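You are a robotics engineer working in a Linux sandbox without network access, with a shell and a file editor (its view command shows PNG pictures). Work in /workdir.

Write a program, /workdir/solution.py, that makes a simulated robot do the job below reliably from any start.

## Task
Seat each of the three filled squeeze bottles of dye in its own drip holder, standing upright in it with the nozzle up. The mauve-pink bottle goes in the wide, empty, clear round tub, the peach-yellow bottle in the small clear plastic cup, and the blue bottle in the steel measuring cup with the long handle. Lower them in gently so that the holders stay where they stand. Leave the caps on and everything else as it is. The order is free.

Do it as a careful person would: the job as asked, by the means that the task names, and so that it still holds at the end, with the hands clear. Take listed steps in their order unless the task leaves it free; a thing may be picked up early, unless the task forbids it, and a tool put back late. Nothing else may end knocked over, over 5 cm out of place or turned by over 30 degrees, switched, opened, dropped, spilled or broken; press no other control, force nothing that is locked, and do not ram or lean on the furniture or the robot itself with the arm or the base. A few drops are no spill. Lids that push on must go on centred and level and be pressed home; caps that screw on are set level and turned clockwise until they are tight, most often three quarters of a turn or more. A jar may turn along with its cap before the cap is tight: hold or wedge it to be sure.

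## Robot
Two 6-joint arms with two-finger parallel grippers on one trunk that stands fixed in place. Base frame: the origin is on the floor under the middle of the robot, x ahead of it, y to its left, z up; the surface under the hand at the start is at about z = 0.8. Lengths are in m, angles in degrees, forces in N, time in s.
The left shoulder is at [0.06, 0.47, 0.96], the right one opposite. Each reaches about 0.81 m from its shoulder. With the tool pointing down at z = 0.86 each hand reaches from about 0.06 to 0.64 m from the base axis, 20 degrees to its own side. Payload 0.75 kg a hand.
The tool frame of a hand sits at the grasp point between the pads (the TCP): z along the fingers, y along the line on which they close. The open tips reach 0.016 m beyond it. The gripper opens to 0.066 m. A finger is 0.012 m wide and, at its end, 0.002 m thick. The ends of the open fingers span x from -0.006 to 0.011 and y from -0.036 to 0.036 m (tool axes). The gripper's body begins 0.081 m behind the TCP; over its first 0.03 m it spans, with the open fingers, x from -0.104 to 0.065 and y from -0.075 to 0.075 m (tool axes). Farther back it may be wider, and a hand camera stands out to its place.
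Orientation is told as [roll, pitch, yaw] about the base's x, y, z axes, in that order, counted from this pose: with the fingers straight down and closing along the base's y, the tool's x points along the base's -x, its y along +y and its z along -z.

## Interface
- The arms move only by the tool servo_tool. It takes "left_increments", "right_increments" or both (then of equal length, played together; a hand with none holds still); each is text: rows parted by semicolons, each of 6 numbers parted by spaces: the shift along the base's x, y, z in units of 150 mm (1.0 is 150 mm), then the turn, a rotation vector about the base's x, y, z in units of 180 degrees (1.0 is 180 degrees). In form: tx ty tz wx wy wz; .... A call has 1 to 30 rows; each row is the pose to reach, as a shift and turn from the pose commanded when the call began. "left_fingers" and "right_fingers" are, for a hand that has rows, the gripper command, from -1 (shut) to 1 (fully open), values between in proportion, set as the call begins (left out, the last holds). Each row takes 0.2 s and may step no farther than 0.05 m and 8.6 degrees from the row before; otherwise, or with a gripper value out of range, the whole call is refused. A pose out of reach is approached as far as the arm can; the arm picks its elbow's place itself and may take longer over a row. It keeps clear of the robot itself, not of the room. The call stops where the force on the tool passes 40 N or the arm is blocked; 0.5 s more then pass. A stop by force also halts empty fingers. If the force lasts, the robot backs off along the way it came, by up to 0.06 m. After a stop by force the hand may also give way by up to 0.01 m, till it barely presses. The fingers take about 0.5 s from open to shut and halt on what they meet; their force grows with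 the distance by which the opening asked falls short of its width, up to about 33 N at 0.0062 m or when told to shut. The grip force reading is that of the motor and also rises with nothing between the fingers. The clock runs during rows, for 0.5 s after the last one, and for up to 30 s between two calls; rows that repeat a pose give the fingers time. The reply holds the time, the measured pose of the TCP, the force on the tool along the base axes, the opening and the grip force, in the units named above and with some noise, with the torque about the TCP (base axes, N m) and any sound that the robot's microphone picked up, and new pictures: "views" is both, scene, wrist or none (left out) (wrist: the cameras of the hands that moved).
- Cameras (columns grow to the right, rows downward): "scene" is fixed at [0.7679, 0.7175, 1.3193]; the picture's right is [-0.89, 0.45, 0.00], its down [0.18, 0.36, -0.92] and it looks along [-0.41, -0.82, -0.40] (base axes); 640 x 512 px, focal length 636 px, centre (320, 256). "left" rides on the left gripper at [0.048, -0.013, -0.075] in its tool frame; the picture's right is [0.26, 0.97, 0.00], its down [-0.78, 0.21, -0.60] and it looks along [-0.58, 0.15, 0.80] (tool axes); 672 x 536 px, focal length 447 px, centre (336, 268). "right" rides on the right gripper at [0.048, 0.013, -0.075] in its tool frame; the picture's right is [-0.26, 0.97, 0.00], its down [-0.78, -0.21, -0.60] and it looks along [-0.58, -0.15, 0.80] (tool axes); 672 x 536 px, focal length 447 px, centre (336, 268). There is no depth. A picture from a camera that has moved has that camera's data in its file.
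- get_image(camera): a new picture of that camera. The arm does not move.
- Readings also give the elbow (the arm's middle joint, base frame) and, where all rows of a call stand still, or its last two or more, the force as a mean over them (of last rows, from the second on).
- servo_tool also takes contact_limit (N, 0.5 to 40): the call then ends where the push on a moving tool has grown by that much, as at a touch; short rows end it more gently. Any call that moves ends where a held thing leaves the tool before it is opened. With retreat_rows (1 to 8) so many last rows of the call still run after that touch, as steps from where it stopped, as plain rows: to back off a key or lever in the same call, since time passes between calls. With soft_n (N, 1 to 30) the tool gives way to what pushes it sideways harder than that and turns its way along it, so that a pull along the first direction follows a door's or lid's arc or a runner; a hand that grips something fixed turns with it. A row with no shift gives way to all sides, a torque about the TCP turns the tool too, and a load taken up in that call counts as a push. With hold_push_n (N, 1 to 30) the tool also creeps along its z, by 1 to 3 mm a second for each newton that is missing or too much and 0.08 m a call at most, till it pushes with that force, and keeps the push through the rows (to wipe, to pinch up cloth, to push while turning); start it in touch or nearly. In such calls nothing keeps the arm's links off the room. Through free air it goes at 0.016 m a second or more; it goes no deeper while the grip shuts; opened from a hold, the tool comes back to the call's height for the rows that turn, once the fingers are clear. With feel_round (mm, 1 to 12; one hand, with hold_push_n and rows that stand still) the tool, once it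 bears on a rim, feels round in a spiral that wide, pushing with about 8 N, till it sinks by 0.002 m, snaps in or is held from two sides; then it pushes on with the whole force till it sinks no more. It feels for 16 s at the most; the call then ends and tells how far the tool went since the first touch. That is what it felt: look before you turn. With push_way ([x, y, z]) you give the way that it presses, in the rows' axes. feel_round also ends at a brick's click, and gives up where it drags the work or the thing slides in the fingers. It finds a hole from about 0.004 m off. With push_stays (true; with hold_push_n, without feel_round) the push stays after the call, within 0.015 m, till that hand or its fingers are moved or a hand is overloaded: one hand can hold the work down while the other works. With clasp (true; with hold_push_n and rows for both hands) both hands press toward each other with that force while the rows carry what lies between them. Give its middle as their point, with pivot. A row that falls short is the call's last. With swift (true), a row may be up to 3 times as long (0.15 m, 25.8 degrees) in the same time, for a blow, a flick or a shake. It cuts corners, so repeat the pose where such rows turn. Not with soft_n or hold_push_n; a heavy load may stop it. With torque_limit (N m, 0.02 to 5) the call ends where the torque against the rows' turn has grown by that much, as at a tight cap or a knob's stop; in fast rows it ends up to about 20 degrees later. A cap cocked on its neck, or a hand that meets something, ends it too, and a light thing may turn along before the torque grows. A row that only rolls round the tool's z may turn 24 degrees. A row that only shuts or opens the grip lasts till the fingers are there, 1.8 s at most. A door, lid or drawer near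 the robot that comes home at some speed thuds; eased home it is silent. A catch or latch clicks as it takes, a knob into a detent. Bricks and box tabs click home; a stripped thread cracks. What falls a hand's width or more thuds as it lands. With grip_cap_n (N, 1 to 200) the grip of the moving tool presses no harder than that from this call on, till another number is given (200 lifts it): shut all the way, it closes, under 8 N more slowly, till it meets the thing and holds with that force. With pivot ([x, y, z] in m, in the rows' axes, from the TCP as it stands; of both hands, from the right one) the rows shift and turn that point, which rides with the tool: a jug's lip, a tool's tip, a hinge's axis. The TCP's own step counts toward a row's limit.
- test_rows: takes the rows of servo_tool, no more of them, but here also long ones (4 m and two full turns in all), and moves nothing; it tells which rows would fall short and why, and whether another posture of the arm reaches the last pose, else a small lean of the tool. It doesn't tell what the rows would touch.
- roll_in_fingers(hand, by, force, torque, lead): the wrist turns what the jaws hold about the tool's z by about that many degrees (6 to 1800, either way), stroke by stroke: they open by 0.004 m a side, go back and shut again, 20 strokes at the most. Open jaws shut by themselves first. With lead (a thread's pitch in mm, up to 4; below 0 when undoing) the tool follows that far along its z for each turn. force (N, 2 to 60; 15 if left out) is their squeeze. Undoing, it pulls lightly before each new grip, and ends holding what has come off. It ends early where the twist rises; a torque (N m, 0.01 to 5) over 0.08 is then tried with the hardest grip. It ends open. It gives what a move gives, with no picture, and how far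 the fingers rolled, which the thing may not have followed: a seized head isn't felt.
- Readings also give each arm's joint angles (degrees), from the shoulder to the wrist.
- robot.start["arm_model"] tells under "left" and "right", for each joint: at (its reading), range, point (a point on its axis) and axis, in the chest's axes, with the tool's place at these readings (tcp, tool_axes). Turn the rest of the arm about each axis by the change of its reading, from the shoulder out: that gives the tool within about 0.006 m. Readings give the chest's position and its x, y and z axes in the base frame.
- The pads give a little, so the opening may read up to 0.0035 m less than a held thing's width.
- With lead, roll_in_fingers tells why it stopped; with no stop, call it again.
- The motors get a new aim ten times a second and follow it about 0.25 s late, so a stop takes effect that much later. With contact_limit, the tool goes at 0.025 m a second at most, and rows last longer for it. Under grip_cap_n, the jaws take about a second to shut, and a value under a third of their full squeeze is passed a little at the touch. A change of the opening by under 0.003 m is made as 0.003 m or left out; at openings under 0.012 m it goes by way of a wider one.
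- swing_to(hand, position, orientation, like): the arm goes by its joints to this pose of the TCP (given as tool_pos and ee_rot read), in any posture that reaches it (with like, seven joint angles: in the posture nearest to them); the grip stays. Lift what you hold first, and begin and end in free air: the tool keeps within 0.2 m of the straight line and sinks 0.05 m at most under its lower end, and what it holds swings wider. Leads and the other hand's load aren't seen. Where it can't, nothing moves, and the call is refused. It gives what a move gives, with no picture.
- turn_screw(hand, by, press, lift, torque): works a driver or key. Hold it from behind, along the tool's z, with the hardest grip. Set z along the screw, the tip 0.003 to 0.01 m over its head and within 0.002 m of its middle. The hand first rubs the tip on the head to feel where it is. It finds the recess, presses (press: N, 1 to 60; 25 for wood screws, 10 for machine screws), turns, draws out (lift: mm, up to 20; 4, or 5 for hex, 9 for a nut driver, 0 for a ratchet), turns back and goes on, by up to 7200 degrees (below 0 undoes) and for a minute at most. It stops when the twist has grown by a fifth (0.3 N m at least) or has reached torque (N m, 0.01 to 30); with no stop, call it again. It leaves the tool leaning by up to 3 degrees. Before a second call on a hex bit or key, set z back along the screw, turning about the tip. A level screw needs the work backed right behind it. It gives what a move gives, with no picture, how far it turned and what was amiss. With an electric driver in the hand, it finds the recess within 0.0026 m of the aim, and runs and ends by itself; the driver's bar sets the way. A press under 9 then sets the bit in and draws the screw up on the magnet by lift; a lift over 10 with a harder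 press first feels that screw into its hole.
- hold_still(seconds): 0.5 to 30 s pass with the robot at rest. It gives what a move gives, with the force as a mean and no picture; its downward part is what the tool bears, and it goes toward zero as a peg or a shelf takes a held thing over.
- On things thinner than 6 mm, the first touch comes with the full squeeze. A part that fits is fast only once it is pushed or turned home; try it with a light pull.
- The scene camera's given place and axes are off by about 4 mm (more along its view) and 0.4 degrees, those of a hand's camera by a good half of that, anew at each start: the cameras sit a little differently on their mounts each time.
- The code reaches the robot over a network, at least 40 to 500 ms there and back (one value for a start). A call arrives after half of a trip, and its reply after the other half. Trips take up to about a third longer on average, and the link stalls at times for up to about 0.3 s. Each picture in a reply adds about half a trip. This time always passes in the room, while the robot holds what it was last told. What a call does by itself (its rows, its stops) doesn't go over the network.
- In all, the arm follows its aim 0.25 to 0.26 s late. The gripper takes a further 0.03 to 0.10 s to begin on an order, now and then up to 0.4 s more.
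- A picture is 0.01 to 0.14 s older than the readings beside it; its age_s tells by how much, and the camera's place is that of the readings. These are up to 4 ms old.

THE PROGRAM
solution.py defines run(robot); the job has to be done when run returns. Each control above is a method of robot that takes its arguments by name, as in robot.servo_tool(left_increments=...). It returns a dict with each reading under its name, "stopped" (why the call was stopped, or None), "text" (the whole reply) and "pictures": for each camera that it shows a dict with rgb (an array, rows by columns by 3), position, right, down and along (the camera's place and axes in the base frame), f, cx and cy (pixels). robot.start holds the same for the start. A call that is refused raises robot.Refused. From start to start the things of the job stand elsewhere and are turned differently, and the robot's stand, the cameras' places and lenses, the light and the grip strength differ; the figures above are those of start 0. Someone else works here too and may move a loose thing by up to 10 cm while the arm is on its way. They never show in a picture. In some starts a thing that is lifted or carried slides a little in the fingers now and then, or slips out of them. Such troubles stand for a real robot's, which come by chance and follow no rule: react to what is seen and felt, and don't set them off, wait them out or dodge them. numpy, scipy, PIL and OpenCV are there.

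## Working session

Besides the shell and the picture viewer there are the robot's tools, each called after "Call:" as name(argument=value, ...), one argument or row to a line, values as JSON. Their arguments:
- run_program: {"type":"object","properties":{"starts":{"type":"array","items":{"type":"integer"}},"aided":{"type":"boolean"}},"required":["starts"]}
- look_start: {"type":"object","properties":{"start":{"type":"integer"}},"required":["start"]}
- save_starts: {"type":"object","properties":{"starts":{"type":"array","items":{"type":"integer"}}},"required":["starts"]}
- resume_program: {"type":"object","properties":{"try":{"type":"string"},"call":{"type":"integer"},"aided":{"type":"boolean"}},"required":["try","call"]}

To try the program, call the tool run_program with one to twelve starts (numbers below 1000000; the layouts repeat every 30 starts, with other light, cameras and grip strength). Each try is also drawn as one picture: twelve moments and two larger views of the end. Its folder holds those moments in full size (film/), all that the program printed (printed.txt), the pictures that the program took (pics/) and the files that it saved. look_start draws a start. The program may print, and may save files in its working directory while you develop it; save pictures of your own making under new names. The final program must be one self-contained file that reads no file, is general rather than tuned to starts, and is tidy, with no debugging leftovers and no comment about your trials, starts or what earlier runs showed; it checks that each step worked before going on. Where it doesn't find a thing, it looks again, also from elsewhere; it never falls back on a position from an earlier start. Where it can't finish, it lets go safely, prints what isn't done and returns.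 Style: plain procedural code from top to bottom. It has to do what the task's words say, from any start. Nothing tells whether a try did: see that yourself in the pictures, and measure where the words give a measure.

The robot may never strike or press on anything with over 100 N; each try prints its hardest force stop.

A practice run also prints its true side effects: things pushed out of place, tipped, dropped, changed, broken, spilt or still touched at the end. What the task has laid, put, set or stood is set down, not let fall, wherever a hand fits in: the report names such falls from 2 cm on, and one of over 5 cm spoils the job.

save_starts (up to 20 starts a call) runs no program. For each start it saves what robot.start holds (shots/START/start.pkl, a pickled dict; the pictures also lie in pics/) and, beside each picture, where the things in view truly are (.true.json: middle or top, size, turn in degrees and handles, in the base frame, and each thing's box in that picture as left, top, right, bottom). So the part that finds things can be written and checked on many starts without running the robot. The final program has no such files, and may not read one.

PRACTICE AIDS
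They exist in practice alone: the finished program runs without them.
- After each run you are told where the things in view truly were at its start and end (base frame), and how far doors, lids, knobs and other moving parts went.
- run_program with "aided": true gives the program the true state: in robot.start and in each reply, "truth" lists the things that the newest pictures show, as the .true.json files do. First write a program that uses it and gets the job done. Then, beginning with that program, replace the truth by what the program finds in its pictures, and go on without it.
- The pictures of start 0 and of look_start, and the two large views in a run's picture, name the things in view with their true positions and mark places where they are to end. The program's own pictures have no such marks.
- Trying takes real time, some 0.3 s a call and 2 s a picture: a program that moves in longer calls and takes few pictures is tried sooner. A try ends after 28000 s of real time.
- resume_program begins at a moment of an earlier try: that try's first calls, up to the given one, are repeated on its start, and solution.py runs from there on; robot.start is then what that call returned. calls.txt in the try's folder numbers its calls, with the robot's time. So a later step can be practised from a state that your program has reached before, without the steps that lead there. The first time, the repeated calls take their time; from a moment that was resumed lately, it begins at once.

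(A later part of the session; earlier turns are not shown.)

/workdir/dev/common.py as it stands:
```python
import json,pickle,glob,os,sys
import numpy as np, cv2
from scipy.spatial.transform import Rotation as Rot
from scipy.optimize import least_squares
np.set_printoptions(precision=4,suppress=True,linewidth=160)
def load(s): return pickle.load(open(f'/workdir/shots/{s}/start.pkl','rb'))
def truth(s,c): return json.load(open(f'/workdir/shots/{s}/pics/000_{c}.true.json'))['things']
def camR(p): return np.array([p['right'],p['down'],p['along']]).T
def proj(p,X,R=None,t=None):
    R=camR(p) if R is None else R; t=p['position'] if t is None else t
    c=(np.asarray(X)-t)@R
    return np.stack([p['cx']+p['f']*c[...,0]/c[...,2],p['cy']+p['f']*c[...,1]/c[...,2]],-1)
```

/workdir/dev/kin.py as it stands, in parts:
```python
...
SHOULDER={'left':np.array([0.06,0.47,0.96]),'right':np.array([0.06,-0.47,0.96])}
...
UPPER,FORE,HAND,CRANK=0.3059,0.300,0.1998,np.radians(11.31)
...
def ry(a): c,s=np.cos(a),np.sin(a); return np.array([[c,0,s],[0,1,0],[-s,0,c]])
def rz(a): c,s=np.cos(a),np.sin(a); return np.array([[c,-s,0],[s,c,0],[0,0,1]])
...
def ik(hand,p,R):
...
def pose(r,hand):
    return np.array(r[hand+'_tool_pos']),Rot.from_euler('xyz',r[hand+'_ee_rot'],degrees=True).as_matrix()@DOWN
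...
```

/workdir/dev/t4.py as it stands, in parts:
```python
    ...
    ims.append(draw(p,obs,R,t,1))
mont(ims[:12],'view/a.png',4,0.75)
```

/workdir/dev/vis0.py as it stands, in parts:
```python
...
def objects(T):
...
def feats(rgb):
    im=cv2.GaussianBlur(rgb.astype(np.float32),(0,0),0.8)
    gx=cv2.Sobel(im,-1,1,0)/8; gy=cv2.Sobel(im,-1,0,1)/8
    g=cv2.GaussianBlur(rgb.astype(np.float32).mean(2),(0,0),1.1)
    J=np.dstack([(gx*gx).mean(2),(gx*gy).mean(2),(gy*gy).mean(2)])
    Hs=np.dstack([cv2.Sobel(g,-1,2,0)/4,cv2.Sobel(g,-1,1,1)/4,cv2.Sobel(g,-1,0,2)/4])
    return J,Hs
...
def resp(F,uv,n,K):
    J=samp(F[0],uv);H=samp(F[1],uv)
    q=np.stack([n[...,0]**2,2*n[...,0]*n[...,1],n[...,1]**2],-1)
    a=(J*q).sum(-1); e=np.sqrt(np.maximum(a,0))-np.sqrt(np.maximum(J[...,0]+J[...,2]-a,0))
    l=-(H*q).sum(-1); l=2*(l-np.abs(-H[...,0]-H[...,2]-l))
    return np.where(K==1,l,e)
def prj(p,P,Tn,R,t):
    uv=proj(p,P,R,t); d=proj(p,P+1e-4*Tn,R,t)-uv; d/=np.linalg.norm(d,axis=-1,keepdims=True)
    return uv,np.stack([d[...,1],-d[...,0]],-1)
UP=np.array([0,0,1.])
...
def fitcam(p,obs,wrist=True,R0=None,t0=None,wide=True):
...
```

Call:
run_program(
  starts=[0,1,5,12],
  aided=true,
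)

```text
start 0: the program ran to its end; ended at 156 s after 114 calls; force stops 0; side effects: none; picture: runs/003_start0/film.png
truly, at the start (base frame, m): yellow dye bottle middle [0.327, -0.079, 0.885], turned -119.0 degrees; clear mixing cup middle [0.56, -0.264, 0.84], turned -92.0 degrees; fuchsia dye bottle middle [0.367, 0.14, 0.885], turned -95.0 degrees; clean dye tub middle [0.571, 0.232, 0.846], turned 16.0 degrees; turquoise dye bottle middle [0.276, 0.17, 0.885], turned 30.0 degrees; measuring cup middle [0.643, -0.063, 0.826], turned -69.0 degrees; red nozzle tip middle [0.276, 0.17, 1.003], turned 30.0 degrees; red nozzle tip middle [0.327, -0.079, 1.003], turned -119.0 degrees; red nozzle tip middle [0.367, 0.14, 1.003], turned -95.0 degrees; nozzle cap middle [0.276, 0.17, 0.982], turned 30.0 degrees; nozzle cap middle [0.367, 0.14, 0.982], turned -95.0 degrees; nozzle cap middle [0.327, -0.079, 0.982], turned -119.0 degrees; round dye tub middle [0.396, -0.401, 0.846], turned -80.0 degrees; pink cloth bundle middle [0.396, -0.402, 0.834]
truly, at the end (base frame, m): yellow dye bottle middle [0.327, -0.079, 0.885], turned -119.0 degrees; clear mixing cup middle [0.56, -0.264, 0.84], turned -92.0 degrees; fuchsia dye bottle middle [0.367, 0.14, 0.885], turned -95.0 degrees; clean dye tub middle [0.571, 0.232, 0.846], turned 16.0 degrees; turquoise dye bottle middle [0.276, 0.17, 0.885], turned 30.0 degrees; measuring cup middle [0.643, -0.063, 0.826], turned -69.0 degrees; round dye tub middle [0.396, -0.401, 0.846], turned -80.0 degrees; pink cloth bundle middle [0.396, -0.402, 0.834]; red nozzle tip middle [0.276, 0.17, 1.003], turned 30.0 degrees; nozzle cap middle [0.276, 0.17, 0.982], turned 30.0 degrees; red nozzle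 tip middle [0.367, 0.14, 1.003], turned -95.0 degrees; nozzle cap middle [0.367, 0.14, 0.982], turned -95.0 degrees; red nozzle tip middle [0.327, -0.079, 1.003], turned -119.0 degrees; square dye tub middle [0.581, -0.404, 0.838], turned -86.0 degrees; red cloth bundle middle [0.581, -0.404, 0.827]; nozzle cap middle [0.327, -0.079, 0.982], turned -119.0 degrees

start 1: the program ran to its end; ended at 169 s after 114 calls; force stops 0; side effects: none; picture: runs/003_start1/film.png
truly, at the start (base frame, m): yellow dye bottle middle [0.391, -0.317, 0.885], turned 169.0 degrees; clear mixing cup middle [0.528, -0.219, 0.84], turned 68.0 degrees; fuchsia dye bottle middle [0.488, 0.142, 0.885], turned 101.0 degrees; clean dye tub middle [0.542, 0.305, 0.846], turned 27.0 degrees; turquoise dye bottle middle [0.411, 0.068, 0.885], turned 100.0 degrees; measuring cup middle [0.413, -0.06, 0.826], turned -168.0 degrees; red nozzle tip middle [0.411, 0.068, 1.003], turned 100.0 degrees; nozzle cap middle [0.411, 0.068, 0.982], turned 100.0 degrees; red nozzle tip middle [0.488, 0.142, 1.003], turned 101.0 degrees; nozzle cap middle [0.488, 0.142, 0.982], turned 101.0 degrees; red nozzle tip middle [0.391, -0.317, 1.003], turned 169.0 degrees; nozzle cap middle [0.391, -0.317, 0.982], turned 169.0 degrees
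truly, at the end (base frame, m): yellow dye bottle middle [0.391, -0.317, 0.885], turned 169.0 degrees; clear mixing cup middle [0.528, -0.219, 0.84], turned 68.0 degrees; fuchsia dye bottle middle [0.488, 0.142, 0.885], turned 101.0 degrees; clean dye tub middle [0.542, 0.305, 0.846], turned 27.0 degrees; turquoise dye bottle middle [0.411, 0.068, 0.885], turned 100.0 degrees; measuring cup middle [0.413, -0.06, 0.826], turned -168.0 degrees; red nozzle tip middle [0.391, -0.317, 1.003], turned 169.0 degrees; nozzle cap middle [0.391, -0.317, 0.982], turned 169.0 degrees; round dye tub middle [0.396, -0.451, 0.846], turned -80.0 degrees; pink cloth bundle middle [0.396, -0.452, 0.834]; red nozzle tip middle [0.488, 0.142, 1.003], turned 101.0 degrees; nozzle cap middle [0.488, 0.142, 0.982], turned 101.0 degrees; square dye tub middle [0.581, -0.454, 0.838], turned -86.0 degrees; red cloth bundle middle [0.581, -0.455, 0.827]; red nozzle tip middle [0.411, 0.068, 1.003], turned 100.0 degrees; nozzle cap middle [0.411, 0.068, 0.982], turned 100.0 degrees

start 5: the program ran to its end; ended at 153 s after 114 calls; force stops 0; side effects: none; picture: runs/003_start5/film.png
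truly, at the start (base frame, m): yellow dye bottle middle [0.325, -0.245, 0.885], turned 12.0 degrees; clear mixing cup middle [0.421, -0.15, 0.84], turned 8.0 degrees; fuchsia dye bottle middle [0.481, 0.336, 0.885], turned -55.0 degrees; clean dye tub middle [0.526, 0.158, 0.846], turned 101.0 degrees; turquoise dye bottle middle [0.331, 0.168, 0.885], turned 139.0 degrees; measuring cup middle [0.576, -0.044, 0.826], turned 28.0 degrees; red nozzle tip middle [0.331, 0.168, 1.003], turned 139.0 degrees; nozzle cap middle [0.331, 0.168, 0.982], turned 139.0 degrees; red nozzle tip middle [0.328, -0.245, 1.003], turned 12.0 degrees; nozzle cap middle [0.327, -0.245, 0.982], turned 12.0 degrees; red nozzle tip middle [0.481, 0.336, 1.003], turned -55.0 degrees; nozzle cap middle [0.481, 0.336, 0.982], turned -55.0 degrees; round dye tub middle [0.446, -0.401, 0.846], turned -80.0 degrees; pink cloth bundle middle [0.446, -0.402, 0.834]
truly, at the end (base frame, m): yellow dye bottle middle [0.325, -0.245, 0.885], turned 12.0 degrees; clear mixing cup middle [0.421, -0.15, 0.84], turned 8.0 degrees; fuchsia dye bottle middle [0.481, 0.336, 0.885], turned -55.0 degrees; clean dye tub middle [0.526, 0.158, 0.846], turned 101.0 degrees; turquoise dye bottle middle [0.331, 0.168, 0.885], turned 139.0 degrees; measuring cup middle [0.576, -0.044, 0.826], turned 28.0 degrees; red nozzle tip middle [0.481, 0.336, 1.003], turned -55.0 degrees; red nozzle tip middle [0.328, -0.245, 1.003], turned 12.0 degrees; nozzle cap middle [0.481, 0.336, 0.982], turned -55.0 degrees; nozzle cap middle [0.327, -0.245, 0.982], turned 12.0 degrees; red nozzle tip middle [0.331, 0.168, 1.003], turned 139.0 degrees; round dye tub middle [0.446, -0.401, 0.846], turned -80.0 degrees; pink cloth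 bundle middle [0.446, -0.402, 0.834]; nozzle cap middle [0.331, 0.168, 0.982], turned 139.0 degrees; square dye tub middle [0.631, -0.404, 0.838], turned -86.0 degrees

start 12: the program ran to its end; ended at 166 s after 114 calls; force stops 0; side effects: none; picture: runs/003_start12/film.png
truly, at the start (base frame, m): yellow dye bottle middle [0.439, -0.286, 0.885], turned -131.0 degrees; clear mixing cup middle [0.674, -0.32, 0.84], turned 83.0 degrees; fuchsia dye bottle middle [0.483, 0.11, 0.885], turned 136.0 degrees; clean dye tub middle [0.66, 0.141, 0.846], turned -106.0 degrees; turquoise dye bottle middle [0.56, -0.058, 0.885], turned -7.0 degrees; measuring cup middle [0.764, -0.154, 0.826], turned 5.0 degrees; red nozzle tip middle [0.439, -0.286, 1.003], turned -131.0 degrees; nozzle cap middle [0.439, -0.286, 0.982], turned -131.0 degrees; red nozzle tip middle [0.483, 0.11, 1.003], turned 136.0 degrees; nozzle cap middle [0.483, 0.11, 0.982], turned 136.0 degrees; red nozzle tip middle [0.56, -0.058, 1.003], turned -7.0 degrees; nozzle cap middle [0.56, -0.058, 0.982], turned -7.0 degrees; round dye tub middle [0.496, -0.501, 0.846], turned -80.0 degrees; pink cloth bundle middle [0.496, -0.502, 0.834]; square dye tub middle [0.681, -0.504, 0.838], turned -86.0 degrees; red cloth bundle middle [0.681, -0.505, 0.827]
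truly, at the end (base frame, m): yellow dye bottle middle [0.439, -0.286, 0.885], turned -131.0 degrees; clear mixing cup middle [0.674, -0.32, 0.84], turned 83.0 degrees; fuchsia dye bottle middle [0.483, 0.11, 0.885], turned 136.0 degrees; clean dye tub middle [0.66, 0.141, 0.846], turned -106.0 degrees; turquoise dye bottle middle [0.56, -0.058, 0.885], turned -7.0 degrees; measuring cup middle [0.764, -0.154, 0.826], turned 5.0 degrees; red nozzle tip middle [0.439, -0.286, 1.003], turned -131.0 degrees; nozzle cap middle [0.439, -0.286, 0.982], turned -131.0 degrees; round dye tub middle [0.496, -0.501, 0.846], turned -80.0 degrees; pink cloth bundle middle [0.496, -0.502, 0.834]; red nozzle tip middle [0.483, 0.11, 1.003], turned 136.0 degrees; nozzle cap middle [0.483, 0.11, 0.982], turned 136.0 degrees
```

```bash
cd /workdir; cat runs/003_start*/printed.txt | head; cat > dev/t5.py <<'E'
from vis0 import *
from multiprocessing import Pool
def job(s):
    cv2.setNumThreads(1)
    L=pickle.load(open(f'runs/003_start{s}/log.pkl','rb'))
    obs=objects(L[0][3]['truth']); out=[]
    for tag,h,c,r in L:
        if tag!='look': continue
        p=r['pictures'][h]
        R,t,sc,sd=fitcam(p,obs)
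        if sd is None: continue
        out.append(dict(s=s,h=h,p=p,R=R,t=t,sc=sc,sd=sd,q=r[h+'_joint angles'],obs=obs))
    return out
if __name__=='__main__':
    with Pool(2) as P: D=sum(P.map(job,[0,1,5,12]),[])
    pickle.dump(D,open('dev/cal.pkl','wb'))
E
OMP_NUM_THREADS=1 OPENBLAS_NUM_THREADS=1 python3 dev/t5.py; cat > dev/t6.py <<'E'
from common import *
from kin import *
for s in (0,5):
    L=pickle.load(open(f'runs/003_start{s}/log.pkl','rb'))
    prev={}
    for tag,h,c,r in L[1:]:
        if h!='right': continue
        qc=ik(h,*c); qm=np.array(r[h+'_joint angles'])[[0,1,3,4,5,6]]
        if h in prev and (s==0 or tag=='look'): print(tag,'dq',(qc-prev[h]).round(1),'lag',(qm-qc).round(1),((pose(r,h)[0]-c[0])*1000).round(1))
        prev[h]=qc
E
python3 dev/t6.py
```

```text
look dq [ 11.   37.3 -33.    6.7 -13.1 -19.6] lag [-0.4  0.7 -1.9  0.3  2.3  0.1] [-1.2 -2.5  3.6]
look dq [ 61.6 -55.3  49.8 -30.6  -1.2  62.4] lag [-1.1  1.  -1.6  1.1  0.4 -1.7] [1.6 2.  4.4]
look dq [-45.7   4.3 -13.2  31.9  16.2 -64.8] lag [-1.3  0.2 -1.   1.   1.3 -0.9] [-1.6 -2.   3.9]
look dq [ 21.6  31.6 -32.7  -6.8   9.7  15.4] lag [-0.6  0.5 -1.8  0.9  1.5 -0.3] [-0.8 -1.6  5.6]
look dq [-18.1  13.4   1.2  -1.   -0.1   9.8] lag [-0.4 -0.6  0.3  0.8  0.7 -0.9] [-5.  -2.4  2.8]
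look dq [ -7.2 -41.   37.1   1.8  -4.9 -29.5] lag [ 0.6  1.7 -2.2  0.3  1.3  0.8] [2.3 4.4 5.7]
look dq [ -7.6  20.6 -19.5   1.1  -4.9   4.7] lag [-0.5 -0.2 -0.5  0.5  1.8 -0.9] [-5.7 -2.7  3.1]
look dq [ 30.9  33.9 -48.8  -6.4   2.5  29.5] lag [-0.6  1.3 -3.8  0.8  2.8 -1.1] [-0.2 -2.9  6.6]
look dq [-13.5 -65.3  78.1   2.3 -16.3  -5.7] lag [-0.9  1.3 -2.5  0.9  1.4 -1.4] [2.3 1.5 8.9]
look dq [ 23.6  56.  -71.9  -1.4  32.4  13.2] lag [-0.6 -0.4 -0.3  0.3  0.8 -0.6] [-0.  -5.2  3.3]
look dq [-51.5 -28.8  56.3  19.9 -44.6 -52.8] lag [-0.   1.5 -2.   0.1  2.5  0. ] [1.  0.6 0.7]
look dq [ 58.8  -1.  -17.5 -27.   31.9  75.8] lag [-0.5 -0.1 -1.3  0.6  1.3 -0.9] [-1.7 -3.5  6.4]
look dq [ 4.5 11.1  0.7  8.6 -1.8  8.5] lag [-0.  -0.9 -0.9  0.   1.  -0.3] [-1.4 -4.   9.5]
look dq [-16.3 -31.4  25.5   3.  -18.9 -51.8] lag [-0.4  0.9 -1.7  0.6  1.8 -0.5] [-0.7  0.1  4.9]
big dq [-28.   54.2 -39.5  17.2 -24.6 -26.2] lag [-0.3  0.  -0.2  0.5  1.9 -0.5] [-4.3 -2.3 -1.1]
small dq [-0.2  0.6 -0.8  0.1  0.3 -0.1] lag [-0.3  0.2 -0.8  0.5  2.1 -0.4] [-2.7 -1.6  0. ]
small dq [-0.2  0.6 -0.9  0.   0.3 -0.1] lag [-0.3  0.4 -0.8  0.6  2.  -0.4] [-2.7 -1.4 -0.5]
small dq [-0.2  0.6 -0.9  0.   0.3 -0.1] lag [-0.5  0.3 -0.8  0.6  1.9 -0.5] [-2.7 -2.4  0.1]
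small dq [-0.2  0.6 -0.9  0.   0.3 -0.1] lag [-0.3  0.4 -1.   0.7  2.1 -0.5] [-2.4 -1.7  0.8]
small dq [ 0.2 -0.6  0.9 -0.  -0.3  0.1] lag [-0.6  1.1 -2.   0.7  2.4 -0.5] [ 1.  -1.8 -0.1]
small dq [ 0.2 -0.6  0.9 -0.  -0.3  0.1] lag [-0.7  1.7 -1.6  0.7  2.2 -0.6] [ 3.  -2.4 -8.3]
small dq [ 0.2 -0.6  0.9 -0.  -0.3  0.1] lag [-0.8  2.2 -1.   0.8  1.8 -0.7] [  4.3  -2.2 -16.7]
small dq [ 0.2 -0.6  0.8 -0.1 -0.3  0.1] lag [-0.8  2.2 -1.2  0.8  1.9 -0.8] [  4.   -2.5 -15.5]
small dq [ 0.2 -0.6  0.8 -0.1 -0.3  0.1] lag [-0.8  2.4 -1.5  0.9  2.1 -0.9] [  5.   -1.9 -15.1]
small dq [ 0.2 -0.6  0.8 -0.1 -0.3  0.1] lag [-0.9  2.4 -1.4  1.   1.9 -1. ] [  5.1  -2.3 -15.3]
small dq [-0.2  0.6 -0.8  0.1  0.3 -0.1] lag [-0.6  1.8 -0.5  0.9  1.7 -0.9] [  1.8  -2.1 -15.1]
small dq [-0.2  0.6 -0.8  0.1  0.3 -0.1] lag [-0.5  1.2 -0.2  0.8  1.4 -0.8] [ -0.2  -1.4 -11.4]
small dq [ 0.4  0.3 -0.4 -0.3 -0.   0.4] lag [-0.7  1.  -0.3  1.   1.6 -1.1] [ 0.4 -3.4 -8.3]
small dq [ 0.4  0.3 -0.4 -0.3 -0.   0.4] lag [-0.8  0.7 -0.4  1.   1.6 -1. ] [-0.  -3.5 -5.2]
small dq [ 0.4  0.3 -0.4 -0.3  0.   0.4] lag [-0.8  0.4 -0.6  1.   1.7 -1.1] [-0.4 -4.7 -1.5]
small dq [ 0.4  0.3 -0.4 -0.3  0.   0.4] lag [-0.8  0.2 -0.4  1.   1.7 -1.1] [-1.5 -4.8 -0.8]
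small dq [-0.4 -0.3  0.4  0.3 -0.  -0.4] lag [-0.3  0.4 -1.   0.6  1.7 -0.6] [-1.1 -1.4  0.5]
small dq [-0.4 -0.3  0.4  0.3 -0.  -0.4] lag [-0.5  0.7 -1.3  0.8  1.7 -0.7] [ 0.3 -1.2  0.2]
small dq [-0.4 -0.3  0.4  0.3  0.  -0.4] lag [-0.4  1.  -1.4  0.7  1.7 -0.7] [ 1.2 -0.8 -1.3]
small dq [-0.4 -0.3  0.4  0.3  0.  -0.4] lag [-0.6  1.2 -1.5  0.7  1.7 -0.7] [ 2.2 -1.  -3. ]
small dq [-0.4 -0.3  0.4  0.3  0.  -0.5] lag [-0.5  1.5 -1.4  0.8  1.7 -0.8] [ 2.7 -0.7 -5.5]
small dq [-0.4 -0.3  0.4  0.3  0.  -0.5] lag [-0.5  1.8 -1.3  0.7  1.6 -0.7] [ 3.  -0.5 -8.8]
small dq [ 0.4  0.3 -0.4 -0.3 -0.   0.5] lag [-0.8  1.4 -0.8  1.   1.7 -1.1] [ 2.2 -2.6 -9.4]
small dq [ 0.4  0.3 -0.4 -0.3 -0.   0.5] lag [-0.8  1.1 -0.5  1.   1.7 -1.1] [ 0.5 -3.1 -9.5]
small dq [ 0.   0.  -0.6 -0.1  0.6  0.2] lag [-0.7  1.1 -0.5  1.   1.6 -1. ] [ 0.5 -2.3 -8.4]
small dq [ 0.   0.  -0.6 -0.1  0.6  0.2] lag [-0.7  1.  -0.4  1.1  1.4 -1.1] [ 0.4 -2.3 -9. ]
small dq [ 0.   0.1 -0.7 -0.1  0.6  0.2] lag [-0.7  1.  -0.2  1.   1.4 -1.1] [ 0.3 -2.5 -9. ]
small dq [ 0.   0.1 -0.7 -0.1  0.6  0.2] lag [-0.7  0.9 -0.1  1.1  1.3 -1.1] [-0.  -2.4 -9.3]
small dq [ 0.  -0.1  0.7  0.1 -0.6 -0.2] lag [-0.7  1.  -1.   1.   1.9 -0.9] [ 0.3 -2.4 -4.4]
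small dq [ 0.  -0.1  0.7  0.1 -0.6 -0.2] lag [-0.7  1.  -1.2  0.9  1.8 -0.8] [ 1.3 -2.1 -3.7]
small dq [ 0.  -0.   0.6  0.1 -0.6 -0.2] lag [-0.7  1.1 -1.5  0.8  2.  -0.8] [ 1.6 -2.1 -2.3]
small dq [ 0.  -0.   0.6  0.1 -0.6 -0.2] lag [-0.7  1.1 -1.6  0.8  2.2 -0.7] [ 1.7 -2.1 -2.3]
small dq [ 0.  -0.   0.6  0.1 -0.6 -0.2] lag [-0.7  1.2 -1.7  0.8  2.1 -0.7] [ 1.9 -2.2 -2.1]
small dq [ 0.  -0.   0.6  0.1 -0.6 -0.2] lag [-0.7  1.2 -1.3  0.8  2.  -0.8] [ 1.5 -2.2 -5.1]
small dq [ 0.   0.  -0.6 -0.1  0.6  0.2] lag [-0.7  1.2 -0.6  0.9  1.5 -1. ] [ 1.2 -2.2 -8.4]
small dq [ 0.   0.  -0.6 -0.1  0.6  0.2] lag [-0.7  1.1 -0.4  1.   1.6 -1.1] [ 0.5 -2.2 -9.3]
wait dq [0. 0. 0. 0. 0. 0.] lag [-0.7  1.1 -0.6  1.   1.6 -1.1] [ 0.4 -2.2 -8.4]
wait dq [0. 0. 0. 0. 0. 0.] lag [-0.7  1.  -0.7  1.   1.6 -1.1] [ 0.8 -2.3 -7.5]
wait dq [0. 0. 0. 0. 0. 0.] lag [-0.7  1.  -0.7  1.   1.7 -1.1] [ 0.7 -2.4 -6.8]
wait dq [0. 0. 0. 0. 0. 0.] lag [-0.7  1.  -0.8  1.   1.7 -1.1] [ 0.7 -2.4 -6.4]
park dq [-24.2 -39.5  27.4 -19.4  37.7  31. ] lag [-1.2  1.2 -1.1  1.2  0.5 -1.5] [ 4.3 -1.5  0.8]
look dq [ 11.   37.3 -33.    6.7 -13.1 -19.6] lag [-0.4  0.4 -0.9 -0.   1.9  0.2] [-2.6 -3.6 -0.1]
look dq [ 61.6 -55.3  49.8 -30.6  -1.2  62.4] lag [-1.7  0.5 -1.6  1.5  0.5 -1.8] [ 1.7 -0.3  5.4]
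look dq [-45.7   4.3 -13.2  31.9  16.2 -64.8] lag [-0.   0.1 -0.8  0.1  0.9 -0. ] [-2.3 -0.8  3.6]
look dq [ 21.6  31.6 -32.7  -6.8   9.7  15.4] lag [-0.5 -0.1 -0.8  0.7  1.2 -0.1] [-2.1 -3.2  3.8]
look dq [-18.1  13.4   1.2  -1.   -0.1   9.8] lag [-0.1  0.  -0.8  0.3  1.3 -0.6] [-2.8 -0.7  4.5]
look dq [ -7.2 -41.   37.1   1.8  -4.9 -29.5] lag [-0.3  1.7 -2.3  0.   1.4 -0.4] [4.  1.2 6.4]
look dq [ -7.6  20.6 -19.5   1.1  -4.9   4.7] lag [-0.6 -0.2 -0.5  0.5  1.6 -1. ] [-4.7 -2.4  2.4]
look dq [ 30.9  33.9 -48.8  -6.4   2.5  29.5] lag [-0.3  0.8 -1.8  0.4  1.7 -0.3] [-0.6 -1.7  1. ]
look dq [-13.5 -65.3  78.1   2.3 -16.3  -5.7] lag [-0.6  1.3 -1.8  0.3  0.7 -0.9] [3.7 1.3 5.7]
look dq [ 23.6  56.  -71.9  -1.4  32.4  13.2] lag [-0.5  1.2 -2.4  0.   1.9 -0.4] [ 2.6 -2.1  2.7]
look dq [-51.5 -28.8  56.3  19.9 -44.6 -52.8] lag [ 0.2  1.2 -1.4 -0.1  1.9  0.2] [ 0.2  1.1 -0.7]
look dq [ 58.8  -1.  -17.5 -27.   31.9  75.8] lag [-1.  -0.  -0.5  0.6  0.6 -1.2] [ 1.3 -3.4  2.6]
look dq [ 4.5 11.1  0.7  8.6 -1.8  8.5] lag [-0.  -0.5 -1.1 -0.2  1.4 -0.1] [-0.6 -4.2  8.6]
look dq [-16.3 -31.4  25.5   3.  -18.9 -51.8] lag [ 0.2  1.1 -2.1  0.1  2.   0.1] [-0.8  0.7  6. ]
```

```bash
cd /workdir; cat > dev/t7.py <<'E'
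from common import *
from kin import *
D=[d for d in pickle.load(open('dev/cal.pkl','rb')) if d['sc']>0.33 and np.degrees(d['sd'][:3]).max()<0.16]
print(len(D))
def chain(hand,q):
    q=np.radians(np.array(q,float))[[0,1,3,4,5,6]]
    if hand=='left': q=q*[-1,1,1,-1,1,-1]
    S=SHOULDER[hand];Z=rz(q[0]);A=Z@ry(q[1]); e=S+A@[0.06,0,0.3]
    B=A@ry(q[2]); w=e+B@[0,0,FORE]; C=B@rz(q[3]); R=C@ry(q[4])@rz(q[5])
    return np.array([S,S,e,w,w,w]),np.array([Z[:,2],Z[:,1],A[:,1],B[:,2],C[:,1],R[:,2]]),w+HAND*R[:,2],R
for d in D:
    pts,ax,P,R=chain(d['h'],d['q']); p=d['p']; dR=d['R']@camR(p).T
    d['y']=np.r_[Rot.from_matrix(dR).as_rotvec(),d['t']+dR@(P-p['position'])-P]
    d['J']=np.vstack([ax.T,np.cross(ax,P-pts).T]); d['M']=np.block([[R,R*0],[R*0,R]])
    # gravity torques: upper arm, forearm, hand
    com=[(0.8,(pts[1]+pts[2])/2+0.3*(pts[2]-pts[1])/2,2),(0.7,(pts[2]+pts[3])/2,3),(0.9,pts[3]+0.09*R[:,2]-0.01*R[:,0],6)]
    d['tau']=np.array([sum(ax[j]@np.cross(c-pts[j],[0,0,-9.8*m]) for m,c,n in com if j<n) for j in range(6)])
W=np.r_[[1/np.radians(.2)]*3,[1/.0015]*3]
def fit(cols,shared,name):
    keys=sorted({(d['s'],d['h']) for d in D}); A=[];Y=[]
    for d in D:
        c=cols(d); sh=shared(d); row=np.zeros((6,len(keys)*c.shape[1]+sh.shape[1])); k=keys.index((d['s'],d['h']))
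        row[:,k*c.shape[1]:(k+1)*c.shape[1]]=c; row[:,len(keys)*c.shape[1]:]=sh; A.append(row*W[:,None]); Y.append(d['y']*W)
    A=np.vstack(A);Y=np.concatenate(Y);w=np.ones(len(Y))
    for it in range(8):
        x=np.linalg.solve(A.T@(A*w[:,None])+np.eye(A.shape[1])*1e2,A.T@(Y*w)); r=Y-A@x; w=1/np.maximum(1,np.abs(r)/1.5)
    r=r.reshape(-1,6)/W; u=np.r_[[57.3]*3,[1000]*3]
    print(name,'rms',(np.sqrt((r**2).mean(0))*u).round(2),'mad',(np.median(np.abs(r),0)*1.48*u).round(2))
    return x,keys,r
none=lambda d:np.zeros((6,0))
print('raw',np.sqrt((np.array([d['y'] for d in D])**2).mean(0))*np.r_[[57.3]*3,[1000]*3])
fit(lambda d:d['M'],none,'mount')
fit(lambda d:d['J'],none,'joints')
fit(lambda d:np.hstack([d['J'],d['M']]),none,'joints+mount')
x,keys,r=fit(lambda d:np.hstack([d['J'],d['M']]),lambda d:d['J']*d['tau'],'joints+mount+sag')
for i,k in enumerate(keys): print(k,(x[i*12:i*12+9]*57.3).round(1),(x[i*12+9:i*12+12]*1000).round(1))
print(x[-6:]*57.3)
x,keys,r=fit(lambda d:np.hstack([d['J'],d['M'],np.eye(6)]),lambda d:d['J']*d['tau'],'joints+mount+sag+base')
for i,k in enumerate(keys): print(k,(x[i*18:i*18+18]*np.r_[[57.3]*9,[1000]*3,[57.3]*3,[1000]*3]).round(1))
print(x[-6:]*57.3)
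x,keys,r=fit(lambda d:np.hstack([d['J'],d['M']]),lambda d:np.hstack([d['J']*d['tau'],d['J']*np.tanh(d['tau']/0.03)]),'joints+mount+sag+play')
print(x[-12:]*57.3)
for d,e in list(zip(D,r))[:40]: print(d['s'],d['h'],np.linalg.solve(d['J'],e).round(4)*57.3, d['tau'].round(2))
E
python3 dev/t7.py | head -50
```

```text
93
raw [2.8443 2.1695 1.9784 4.8611 5.6421 4.3112]
mount rms [0.98 1.15 0.75 3.63 3.61 3.13] mad [0.69 0.67 0.45 2.51 2.91 2.26]
joints rms [0.49 0.47 0.36 3.7  3.2  3.63] mad [0.35 0.27 0.3  2.8  2.8  2.09]
joints+mount rms [0.41 0.4  0.31 2.73 2.48 3.23] mad [0.22 0.23 0.26 1.99 1.7  1.81]
joints+mount+sag rms [0.42 0.35 0.31 2.74 2.48 3.12] mad [0.21 0.22 0.23 1.94 1.76 1.87]
(0, 'left') [ 0.4  0.  -2.3 -0.3  0.8 -1.9  0.2 -0.5 -1.9] [-1.2 -1.8  3.2]
(0, 'right') [-1.1  0.3 -3.1  3.4  2.3 -0.5 -0.3 -0.8 -0.5] [-0.6 -9.6  6.4]
(1, 'left') [-0.3 -0.3 -1.2  1.3 -1.7  1.6  0.  -0.   1.6] [ 1.9 -6.4  0.1]
(1, 'right') [ 0.7  0.4 -3.5 -2.3  1.2  0.4  0.  -0.2  0.4] [-0.4  0.2  6.9]
(5, 'left') [-0.2 -0.1 -2.8  0.5  0.4 -0.1 -0.1 -0.2 -0.1] [-2.3 -1.8  6. ]
(5, 'right') [-1.  -0.7 -2.5  2.5  1.1  0.4  0.2 -0.8  0.4] [-0.4 -2.2 12.7]
(12, 'left') [-1.   0.9 -1.5  4.7  3.2  0.9  0.  -0.3  0.9] [-7.4  4.7 -7.3]
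(12, 'right') [-1.9  0.2 -3.4  5.4  2.   0.3 -0.7 -0.3  0.3] [ 1.5 -7.7  2.5]
[0.     0.0108 0.4867 1.2339 0.3624 1.6431]
joints+mount+sag+base rms [0.38 0.34 0.3  2.35 2.22 3.08] mad [0.21 0.26 0.21 1.73 1.4  1.61]
(0, 'left') [ 0.9  0.3 -2.2 -0.7  0.9 -2.2  0.4 -0.6 -2.2 -2.6  1.6  3.4  0.5 -0.5 -0.9 -5.  -2.3 -0.6]
(0, 'right') [-1.3  0.4 -2.4  3.6  2.1 -0.2 -0.2 -0.5 -0.2 -0.5 -7.7  8.4  0.2 -0.5  0.9  0.6 -1.6  3.8]
(1, 'left') [ 0.1 -0.2 -0.9  1.3 -1.6  1.6  0.1  0.1  1.6  2.  -1.1  5.8 -0.1 -0.1 -0.3 -6.6 -4.7  5.1]
(1, 'right') [ 0.6  0.4 -2.7 -2.3  0.9  0.8  0.3 -0.   0.8  3.4  4.6  9.7  0.3 -0.1  0.9  5.1 -0.9  5.5]
(5, 'left') [ 0.7  0.1 -2.3  0.2  0.1 -0.1  0.1 -0.1 -0.1 -1.9  3.8  6.7  0.3 -0.4 -0.8 -6.2 -6.2  1.6]
(5, 'right') [-0.6 -0.6 -1.7  2.3  0.7  0.9  0.9 -0.6  0.9 -2.   5.4 12.5  0.8  0.1  0.9  4.3 -8.3  1.8]
(12, 'left') [-1.1  0.5 -1.3  3.6  3.5  0.5  0.3 -0.5  0.5 -2.3  2.6 -4.3  1.3 -0.7 -0.3  9.3 -0.9  0.5]
(12, 'right') [ -1.7   0.2  -1.7   5.2   1.1   0.5  -0.    0.5   0.5   0.3   2.7   9.    1.3  -0.3   0.6   3.1 -10.5  12.1]
[0.     0.0049 0.3639 1.2465 0.8552 1.5115]
joints+mount+sag+play rms [0.42 0.35 0.3  2.74 2.48 3.12] mad [0.21 0.22 0.25 2.02 1.72 1.8 ]
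[ 0.      0.0116  0.5574  1.1057  0.2693  0.1379  0.      0.0871 -2.5941  0.0583  0.1014  4.5927]
0 left [-0.1318 -0.3896  0.9283  0.0057 -0.6647 -0.0573] [ 0.    7.1   3.56  0.13  0.22 -0.  ]
0 left [ 0.1432  0.5272 -1.0486 -0.1261  0.6418  0.0458] [ 0.    5.12  3.7  -0.    0.12 -0.  ]
0 left [-0.8423  0.3323 -0.848   0.5214  0.4412 -0.8194] [ 0.    0.52  3.83  0.19  0.39 -0.  ]
0 left [ 0.0745  0.4412 -0.4813 -0.1031  0.3782  0.149 ] [ 0.    3.2   3.53 -0.02  0.02  0.  ]
0 left [-0.2063  0.0172 -0.6876 -0.0344  0.7277  0.275 ] [ 0.    3.85  3.94 -0.33  0.31 -0.  ]
0 left [-0.7506  0.7449 -0.8423  0.3724  0.4126 -0.7506] [ 0.    1.73  3.52 -0.02  0.13  0.  ]
0 left [ 0.2006  0.7907 -1.0429  0.0458  0.6819  0.1776] [ 0.    0.34  3.59 -0.02  0.3  -0.  ]
0 left [ 0.2063 -1.1059  1.9826 -0.3954 -1.1345 -0.298 ] [ 0.    6.6   3.74 -0.19  0.36  0.  ]
0 left [ 1.8049 -2.1487  4.4751 -1.1116 -4.0798  1.8336] [ 0.    3.67  3.89 -0.17  0.42  0.  ]
0 left [-0.0974  0.2922 -0.5845 -0.0057  0.3094 -0.212 ] [ 0.    7.16  3.57  0.01  0.13 -0.  ]
0 left [-3.0254 -0.7277  1.5586  1.0887 -1.1231 -2.5212] [ 0.    0.7   3.42 -0.01  0.17 -0.  ]
0 left [ 3.501  -3.7818  5.5409 -1.5815 -3.5182  3.2604] [ 0.    2.41  3.53 -0.02  0.12 -0.  ]
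0 left [ 2.143  -1.2721  2.0857 -1.8393 -0.9798  1.2033] [ 0.    3.95  3.59  0.1   0.3  -0.  ]
0 left [ 0.1547  0.0458 -0.0057  0.0573 -0.0516  0.1089] [ 0.    1.7   3.7  -0.24  0.35  0.  ]
0 right [ 0.6074  0.1375 -0.2865 -0.3037  0.2464  0.5615] [ 0.    0.62  3.89  0.34  0.39 -0.  ]
0 right [-1.0715 -0.424   0.4584  0.4756 -0.0344 -0.8366] [ 0.    0.67  3.6  -0.14  0.32  0.  ]
0 right [ 0.0115  0.1261 -0.5673 -0.0516  0.5787  0.0229] [ 0.    3.95  3.46 -0.03  0.22  0.  ]
0 right [ 0.3438 -0.1432  0.3782 -0.1375 -0.3782  0.0286] [ 0.    5.43  3.61 -0.01  0.01  0.  ]
0 right [-0.0229 -0.0917  0.3495 -0.1089 -0.298  -0.0859] [ 0.    1.26  3.65 -0.07  0.12  0.  ]
0 right [ 0.063  -0.7564  1.4039 -0.0458 -0.9397 -0.1776] [ 0.    3.35  3.71 -0.08  0.17  0.  ]
0 right [ 0.4871 -0.3323  0.4412 -0.2922 -0.4068  0.5214] [0.   0.41 3.89 0.   0.4  0.  ]
0 right [ 0.0917  1.1002 -2.0628 -0.1948  1.421   0.1261] [0.   5.53 3.25 0.04 0.18 0.  ]
0 right [-1.0085  0.636   0.3839  1.209  -0.4871 -1.4726] [ 0.    3.37  4.01 -0.27  0.35  0.  ]
```

```bash
cd /workdir; cat > dev/t8.py <<'E'
from vis0 import *
D=[d for d in pickle.load(open('dev/cal.pkl','rb')) if d['sc']>0.36 and np.degrees(d['sd'][:3]).max()<0.12]
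for s in range(20):
    st=load(s); p=st['pictures']['scene']; obs=objects(truth(s,'scene'))
    R,t,sc,sd=fitcam(p,obs,False); D.append(dict(p=p,R=R,t=t,obs=obs,s=s,h='scene'))
pickle.dump(D,open('dev/cal2.pkl','wb'))
E
python3 dev/t8.py; cat > dev/t9.py <<'E'
from vis0 import *
D=pickle.load(open('dev/cal2.pkl','rb'))
G={'bottle':(0,0.03,-0.005,0.215),'cup':(0.015,0.045,-0.005,0.09),'steel':(0.02,0.05,-0.005,0.06),'tub':(0.035,0.085,-0.005,0.1)}
acc={}
st=0.0005
for d in D:
    p=d['p'];F=feats(p['rgb'])
    for k,b,n in d['obs']:
        if n=='round dye tub': continue
        c=(b+[0,0,.05]-d['t'])@d['R']; u=proj(p,b+[0,0,.05],d['R'],d['t'])
        if c[2]<0.12 or c[2]>0.75 or not(30<u[0]<620 and 30<u[1]<490): continue
        r,h=np.meshgrid(np.arange(G[k][0],G[k][1],st),np.arange(G[k][3],G[k][2],-st))
        dv=d['t']-b; D_=np.hypot(*dv[:2]); u=np.r_[dv[:2]/D_,0]; v=np.cross(UP,u)
        kk={'bottle':0,'cup':.1,'steel':.03,'tub':.2}[k]
        cc=np.clip((r+kk*(dv[2]-h))/D_,-.9,.9)[...,None]; m=0
        for s in(-1,1):
            e=cc*u+s*np.sqrt(1-cc*cc)*v; P=b+r[...,None]*e+h[...,None]*UP
            uv,nn=prj(p,P,UP+kk*e,d['R'],d['t']); x=np.maximum(resp(F,uv,nn,np.zeros(r.shape)),0); m=m+x/(x+4)/2
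        ms=[m]
        for K in(0,1):
          for a0 in(0,np.pi):
            m=0
            for a in np.linspace(-1.4,1.4,9)+a0:
                e=np.cos(a)*u+np.sin(a)*v; P=b+r[...,None]*e+h[...,None]*UP
                uv,nn=prj(p,P,np.cross(UP,e),d['R'],d['t']); x=np.maximum(resp(F,uv,nn,np.full(r.shape,K)),0); m=m+x/(x+4)/9
            ms.append(m)
        acc.setdefault(k,[]).append(ms)
from scipy.ndimage import maximum_filter
rows=[]
for k in G:
    M=np.mean(acc[k],0); print(k,len(acc[k]))
    rr=np.arange(G[k][0],G[k][1],st);hh=np.arange(G[k][3],G[k][2],-st)
    print(' wall',[(round(hh[i]*1000),round(rr[M[0,i].argmax()]*1000,1),round(M[0,i].max(),2)) for i in range(0,len(hh),8)].__repr__().replace('np.float64','').replace('np.float32',''))
    for j,nm in enumerate(['edge near','edge far','line near','line far']):
        m=M[j+1]; pk=np.argwhere((m==maximum_filter(m,7))&(m>0.25)); pk=sorted(pk,key=lambda a:-m[tuple(a)])[:8]
        print(' ',nm,' '.join('(r%.1f h%.1f %.2f)'%(rr[a[1]]*1000,hh[a[0]]*1000,m[tuple(a)]) for a in pk))
    im=np.hstack([np.pad(m,((0,0),(0,2))) for m in M]); rows.append(cv2.applyColorMap((np.clip(im/0.75,0,1)*255).astype(np.uint8),cv2.COLORMAP_INFERNO))
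W=np.zeros((440,310+310+520,3),np.uint8)
W[:rows[0].shape[0],:rows[0].shape[1]]=rows[0][:440]
W[:rows[1].shape[0],310:310+rows[1].shape[1]]=rows[1]
W[230:230+rows[2].shape[0],310:310+rows[2].shape[1]]=rows[2]
W[:rows[3].shape[0],625:625+rows[3].shape[1]]=rows[3]
cv2.imwrite('view/a.png',cv2.resize(W,None,fx=1.6,fy=1.6))
E
python3 dev/t9.py | sed 's/[(]\([0-9.]*\)[)]/\1/g'
```

```text
bottle 158
 wall [(215, 24.5, 0.1), (211, 5.5, 0.19), (207, 5.0, 0.53), (203, 5.0, 0.58), (199, 5.0, 0.58), (195, 5.5, 0.31), (191, 4.5, 0.51), (187, 4.0, 0.53), (183, 4.0, 0.51), (179, 4.5, 0.44), (175, 16.0, 0.49), (171, 16.0, 0.6), (167, 16.0, 0.6), (163, 16.0, 0.6), (159, 16.0, 0.57), (155, 15.5, 0.44), (151, 18.5, 0.33), (147, 23.0, 0.42), (143, 23.5, 0.45), (139, 24.0, 0.46), (135, 24.0, 0.47), (131, 24.0, 0.47), (127, 24.0, 0.48), (123, 24.0, 0.47), (119, 24.0, 0.47), (115, 24.0, 0.48), (111, 24.0, 0.47), (107, 24.0, 0.46), (103, 24.0, 0.47), (99, 24.0, 0.47), (95, 24.0, 0.48), (91, 24.0, 0.49), (87, 24.0, 0.48), (83, 24.0, 0.5), (79, 24.0, 0.5), (75, 24.0, 0.52), (71, 24.0, 0.53), (67, 24.0, 0.55), (63, 24.0, 0.53), (59, 24.0, 0.53), (55, 24.0, 0.54), (51, 24.0, 0.55), (47, 24.0, 0.55), (43, 24.0, 0.54), (39, 24.5, 0.54), (35, 24.0, 0.55), (31, 24.5, 0.56), (27, 24.5, 0.57), (23, 24.5, 0.58), (19, 24.5, 0.58), (15, 24.5, 0.6), (11, 24.5, 0.59), (7, 24.5, 0.59), (3, 24.5, 0.57), (-1, 24.0, 0.53)]
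  edge near (r24.5 h2.5 0.56) (r5.0 h198.0 0.51) (r15.5 h158.0 0.50) (r15.0 h173.5 0.36) (r23.5 h83.5 0.33) (r8.0 h173.0 0.29) (r0.0 h211.5 0.27)
  edge far (r5.0 h208.5 0.51) (r16.5 h172.0 0.42) (r4.0 h192.5 0.36) (r0.0 h194.5 0.33) (r23.0 h82.0 0.31)
  line near (r23.0 h3.5 0.46) (r15.0 h160.0 0.41) (r15.0 h173.0 0.37) (r3.5 h194.5 0.36)
  line far (r15.0 h171.5 0.35) (r4.5 h210.0 0.25)
cup 67
 wall [(90, 37.5, 0.37), (86, 38.0, 0.56), (82, 38.5, 0.64), (78, 38.0, 0.66), (74, 37.5, 0.65), (70, 36.0, 0.62), (66, 35.0, 0.63), (62, 34.5, 0.63), (58, 34.0, 0.63), (54, 33.5, 0.64), (50, 33.0, 0.66), (46, 33.0, 0.67), (42, 32.0, 0.67), (38, 32.0, 0.67), (34, 31.5, 0.66), (30, 31.0, 0.67), (26, 30.5, 0.68), (22, 30.0, 0.68), (18, 29.5, 0.69), (14, 29.0, 0.68), (10, 28.5, 0.68), (6, 28.0, 0.66), (2, 27.5, 0.65), (-2, 27.0, 0.64)]
  edge near (r28.0 h2.0 0.66) (r38.0 h78.0 0.61) (r38.5 h82.0 0.60) (r31.0 h22.5 0.29) (r33.0 h38.0 0.29) (r31.5 h26.0 0.29) (r32.0 h30.5 0.29) (r33.5 h46.0 0.28)
  edge far (r38.0 h80.0 0.62) (r29.0 h-2.0 0.27)
  line near (r36.5 h78.5 0.68) (r26.5 h3.0 0.59)
  line far (r36.5 h79.5 0.65)
steel 76
 wall [(60, 39.0, 0.37), (56, 37.5, 0.51), (52, 37.5, 0.66), (48, 37.5, 0.65), (44, 36.5, 0.56), (40, 35.5, 0.35), (36, 38.0, 0.39), (32, 37.5, 0.44), (28, 37.0, 0.45), (24, 36.5, 0.44), (20, 36.0, 0.43), (16, 36.0, 0.42), (12, 36.0, 0.41), (8, 36.0, 0.39), (4, 35.5, 0.38), (0, 35.5, 0.39), (-4, 35.0, 0.39)]
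  edge near (r37.0 h47.5 0.54) (r36.0 h1.0 0.37) (r23.0 h36.5 0.30)
  edge far (r39.5 h52.5 0.49) (r38.0 h48.5 0.45)
  line near (r39.5 h52.0 0.56)
  line far (r40.0 h49.0 0.41)
tub 62
 wall [(100, 74.0, 0.5), (96, 73.5, 0.56), (92, 73.5, 0.57), (88, 81.5, 0.6), (84, 80.5, 0.61), (80, 80.0, 0.6), (76, 79.0, 0.56), (72, 77.5, 0.51), (68, 76.0, 0.46), (64, 74.5, 0.42), (60, 72.0, 0.38), (56, 68.0, 0.4), (52, 67.0, 0.41), (48, 66.0, 0.43), (44, 65.0, 0.43), (40, 64.5, 0.42), (36, 63.5, 0.41), (32, 63.0, 0.39), (28, 60.5, 0.4), (24, 61.5, 0.37), (20, 61.0, 0.38), (16, 60.0, 0.39), (12, 59.0, 0.38), (8, 58.5, 0.37), (4, 57.0, 0.35), (0, 56.0, 0.34), (-4, 54.5, 0.32)]
  edge near (r73.0 h92.0 0.58) (r80.5 h82.5 0.57) (r78.0 h96.5 0.51) (r56.5 h2.0 0.36) (r58.0 h72.5 0.29) (r42.5 h56.5 0.26)
  edge far (r74.5 h86.5 0.50) (r81.5 h81.0 0.50) (r76.5 h92.0 0.47) (r72.0 h95.5 0.46) (r71.0 h78.0 0.33) (r70.5 h74.0 0.33) (r77.5 h69.5 0.29) (r76.5 h73.5 0.29)
  line near (r79.5 h84.0 0.53) (r75.0 h91.5 0.53) (r73.0 h76.0 0.38) (r57.5 h6.0 0.35)
  line far (r78.0 h85.5 0.47) (r74.0 h92.5 0.43) (r70.5 h76.5 0.36)
```

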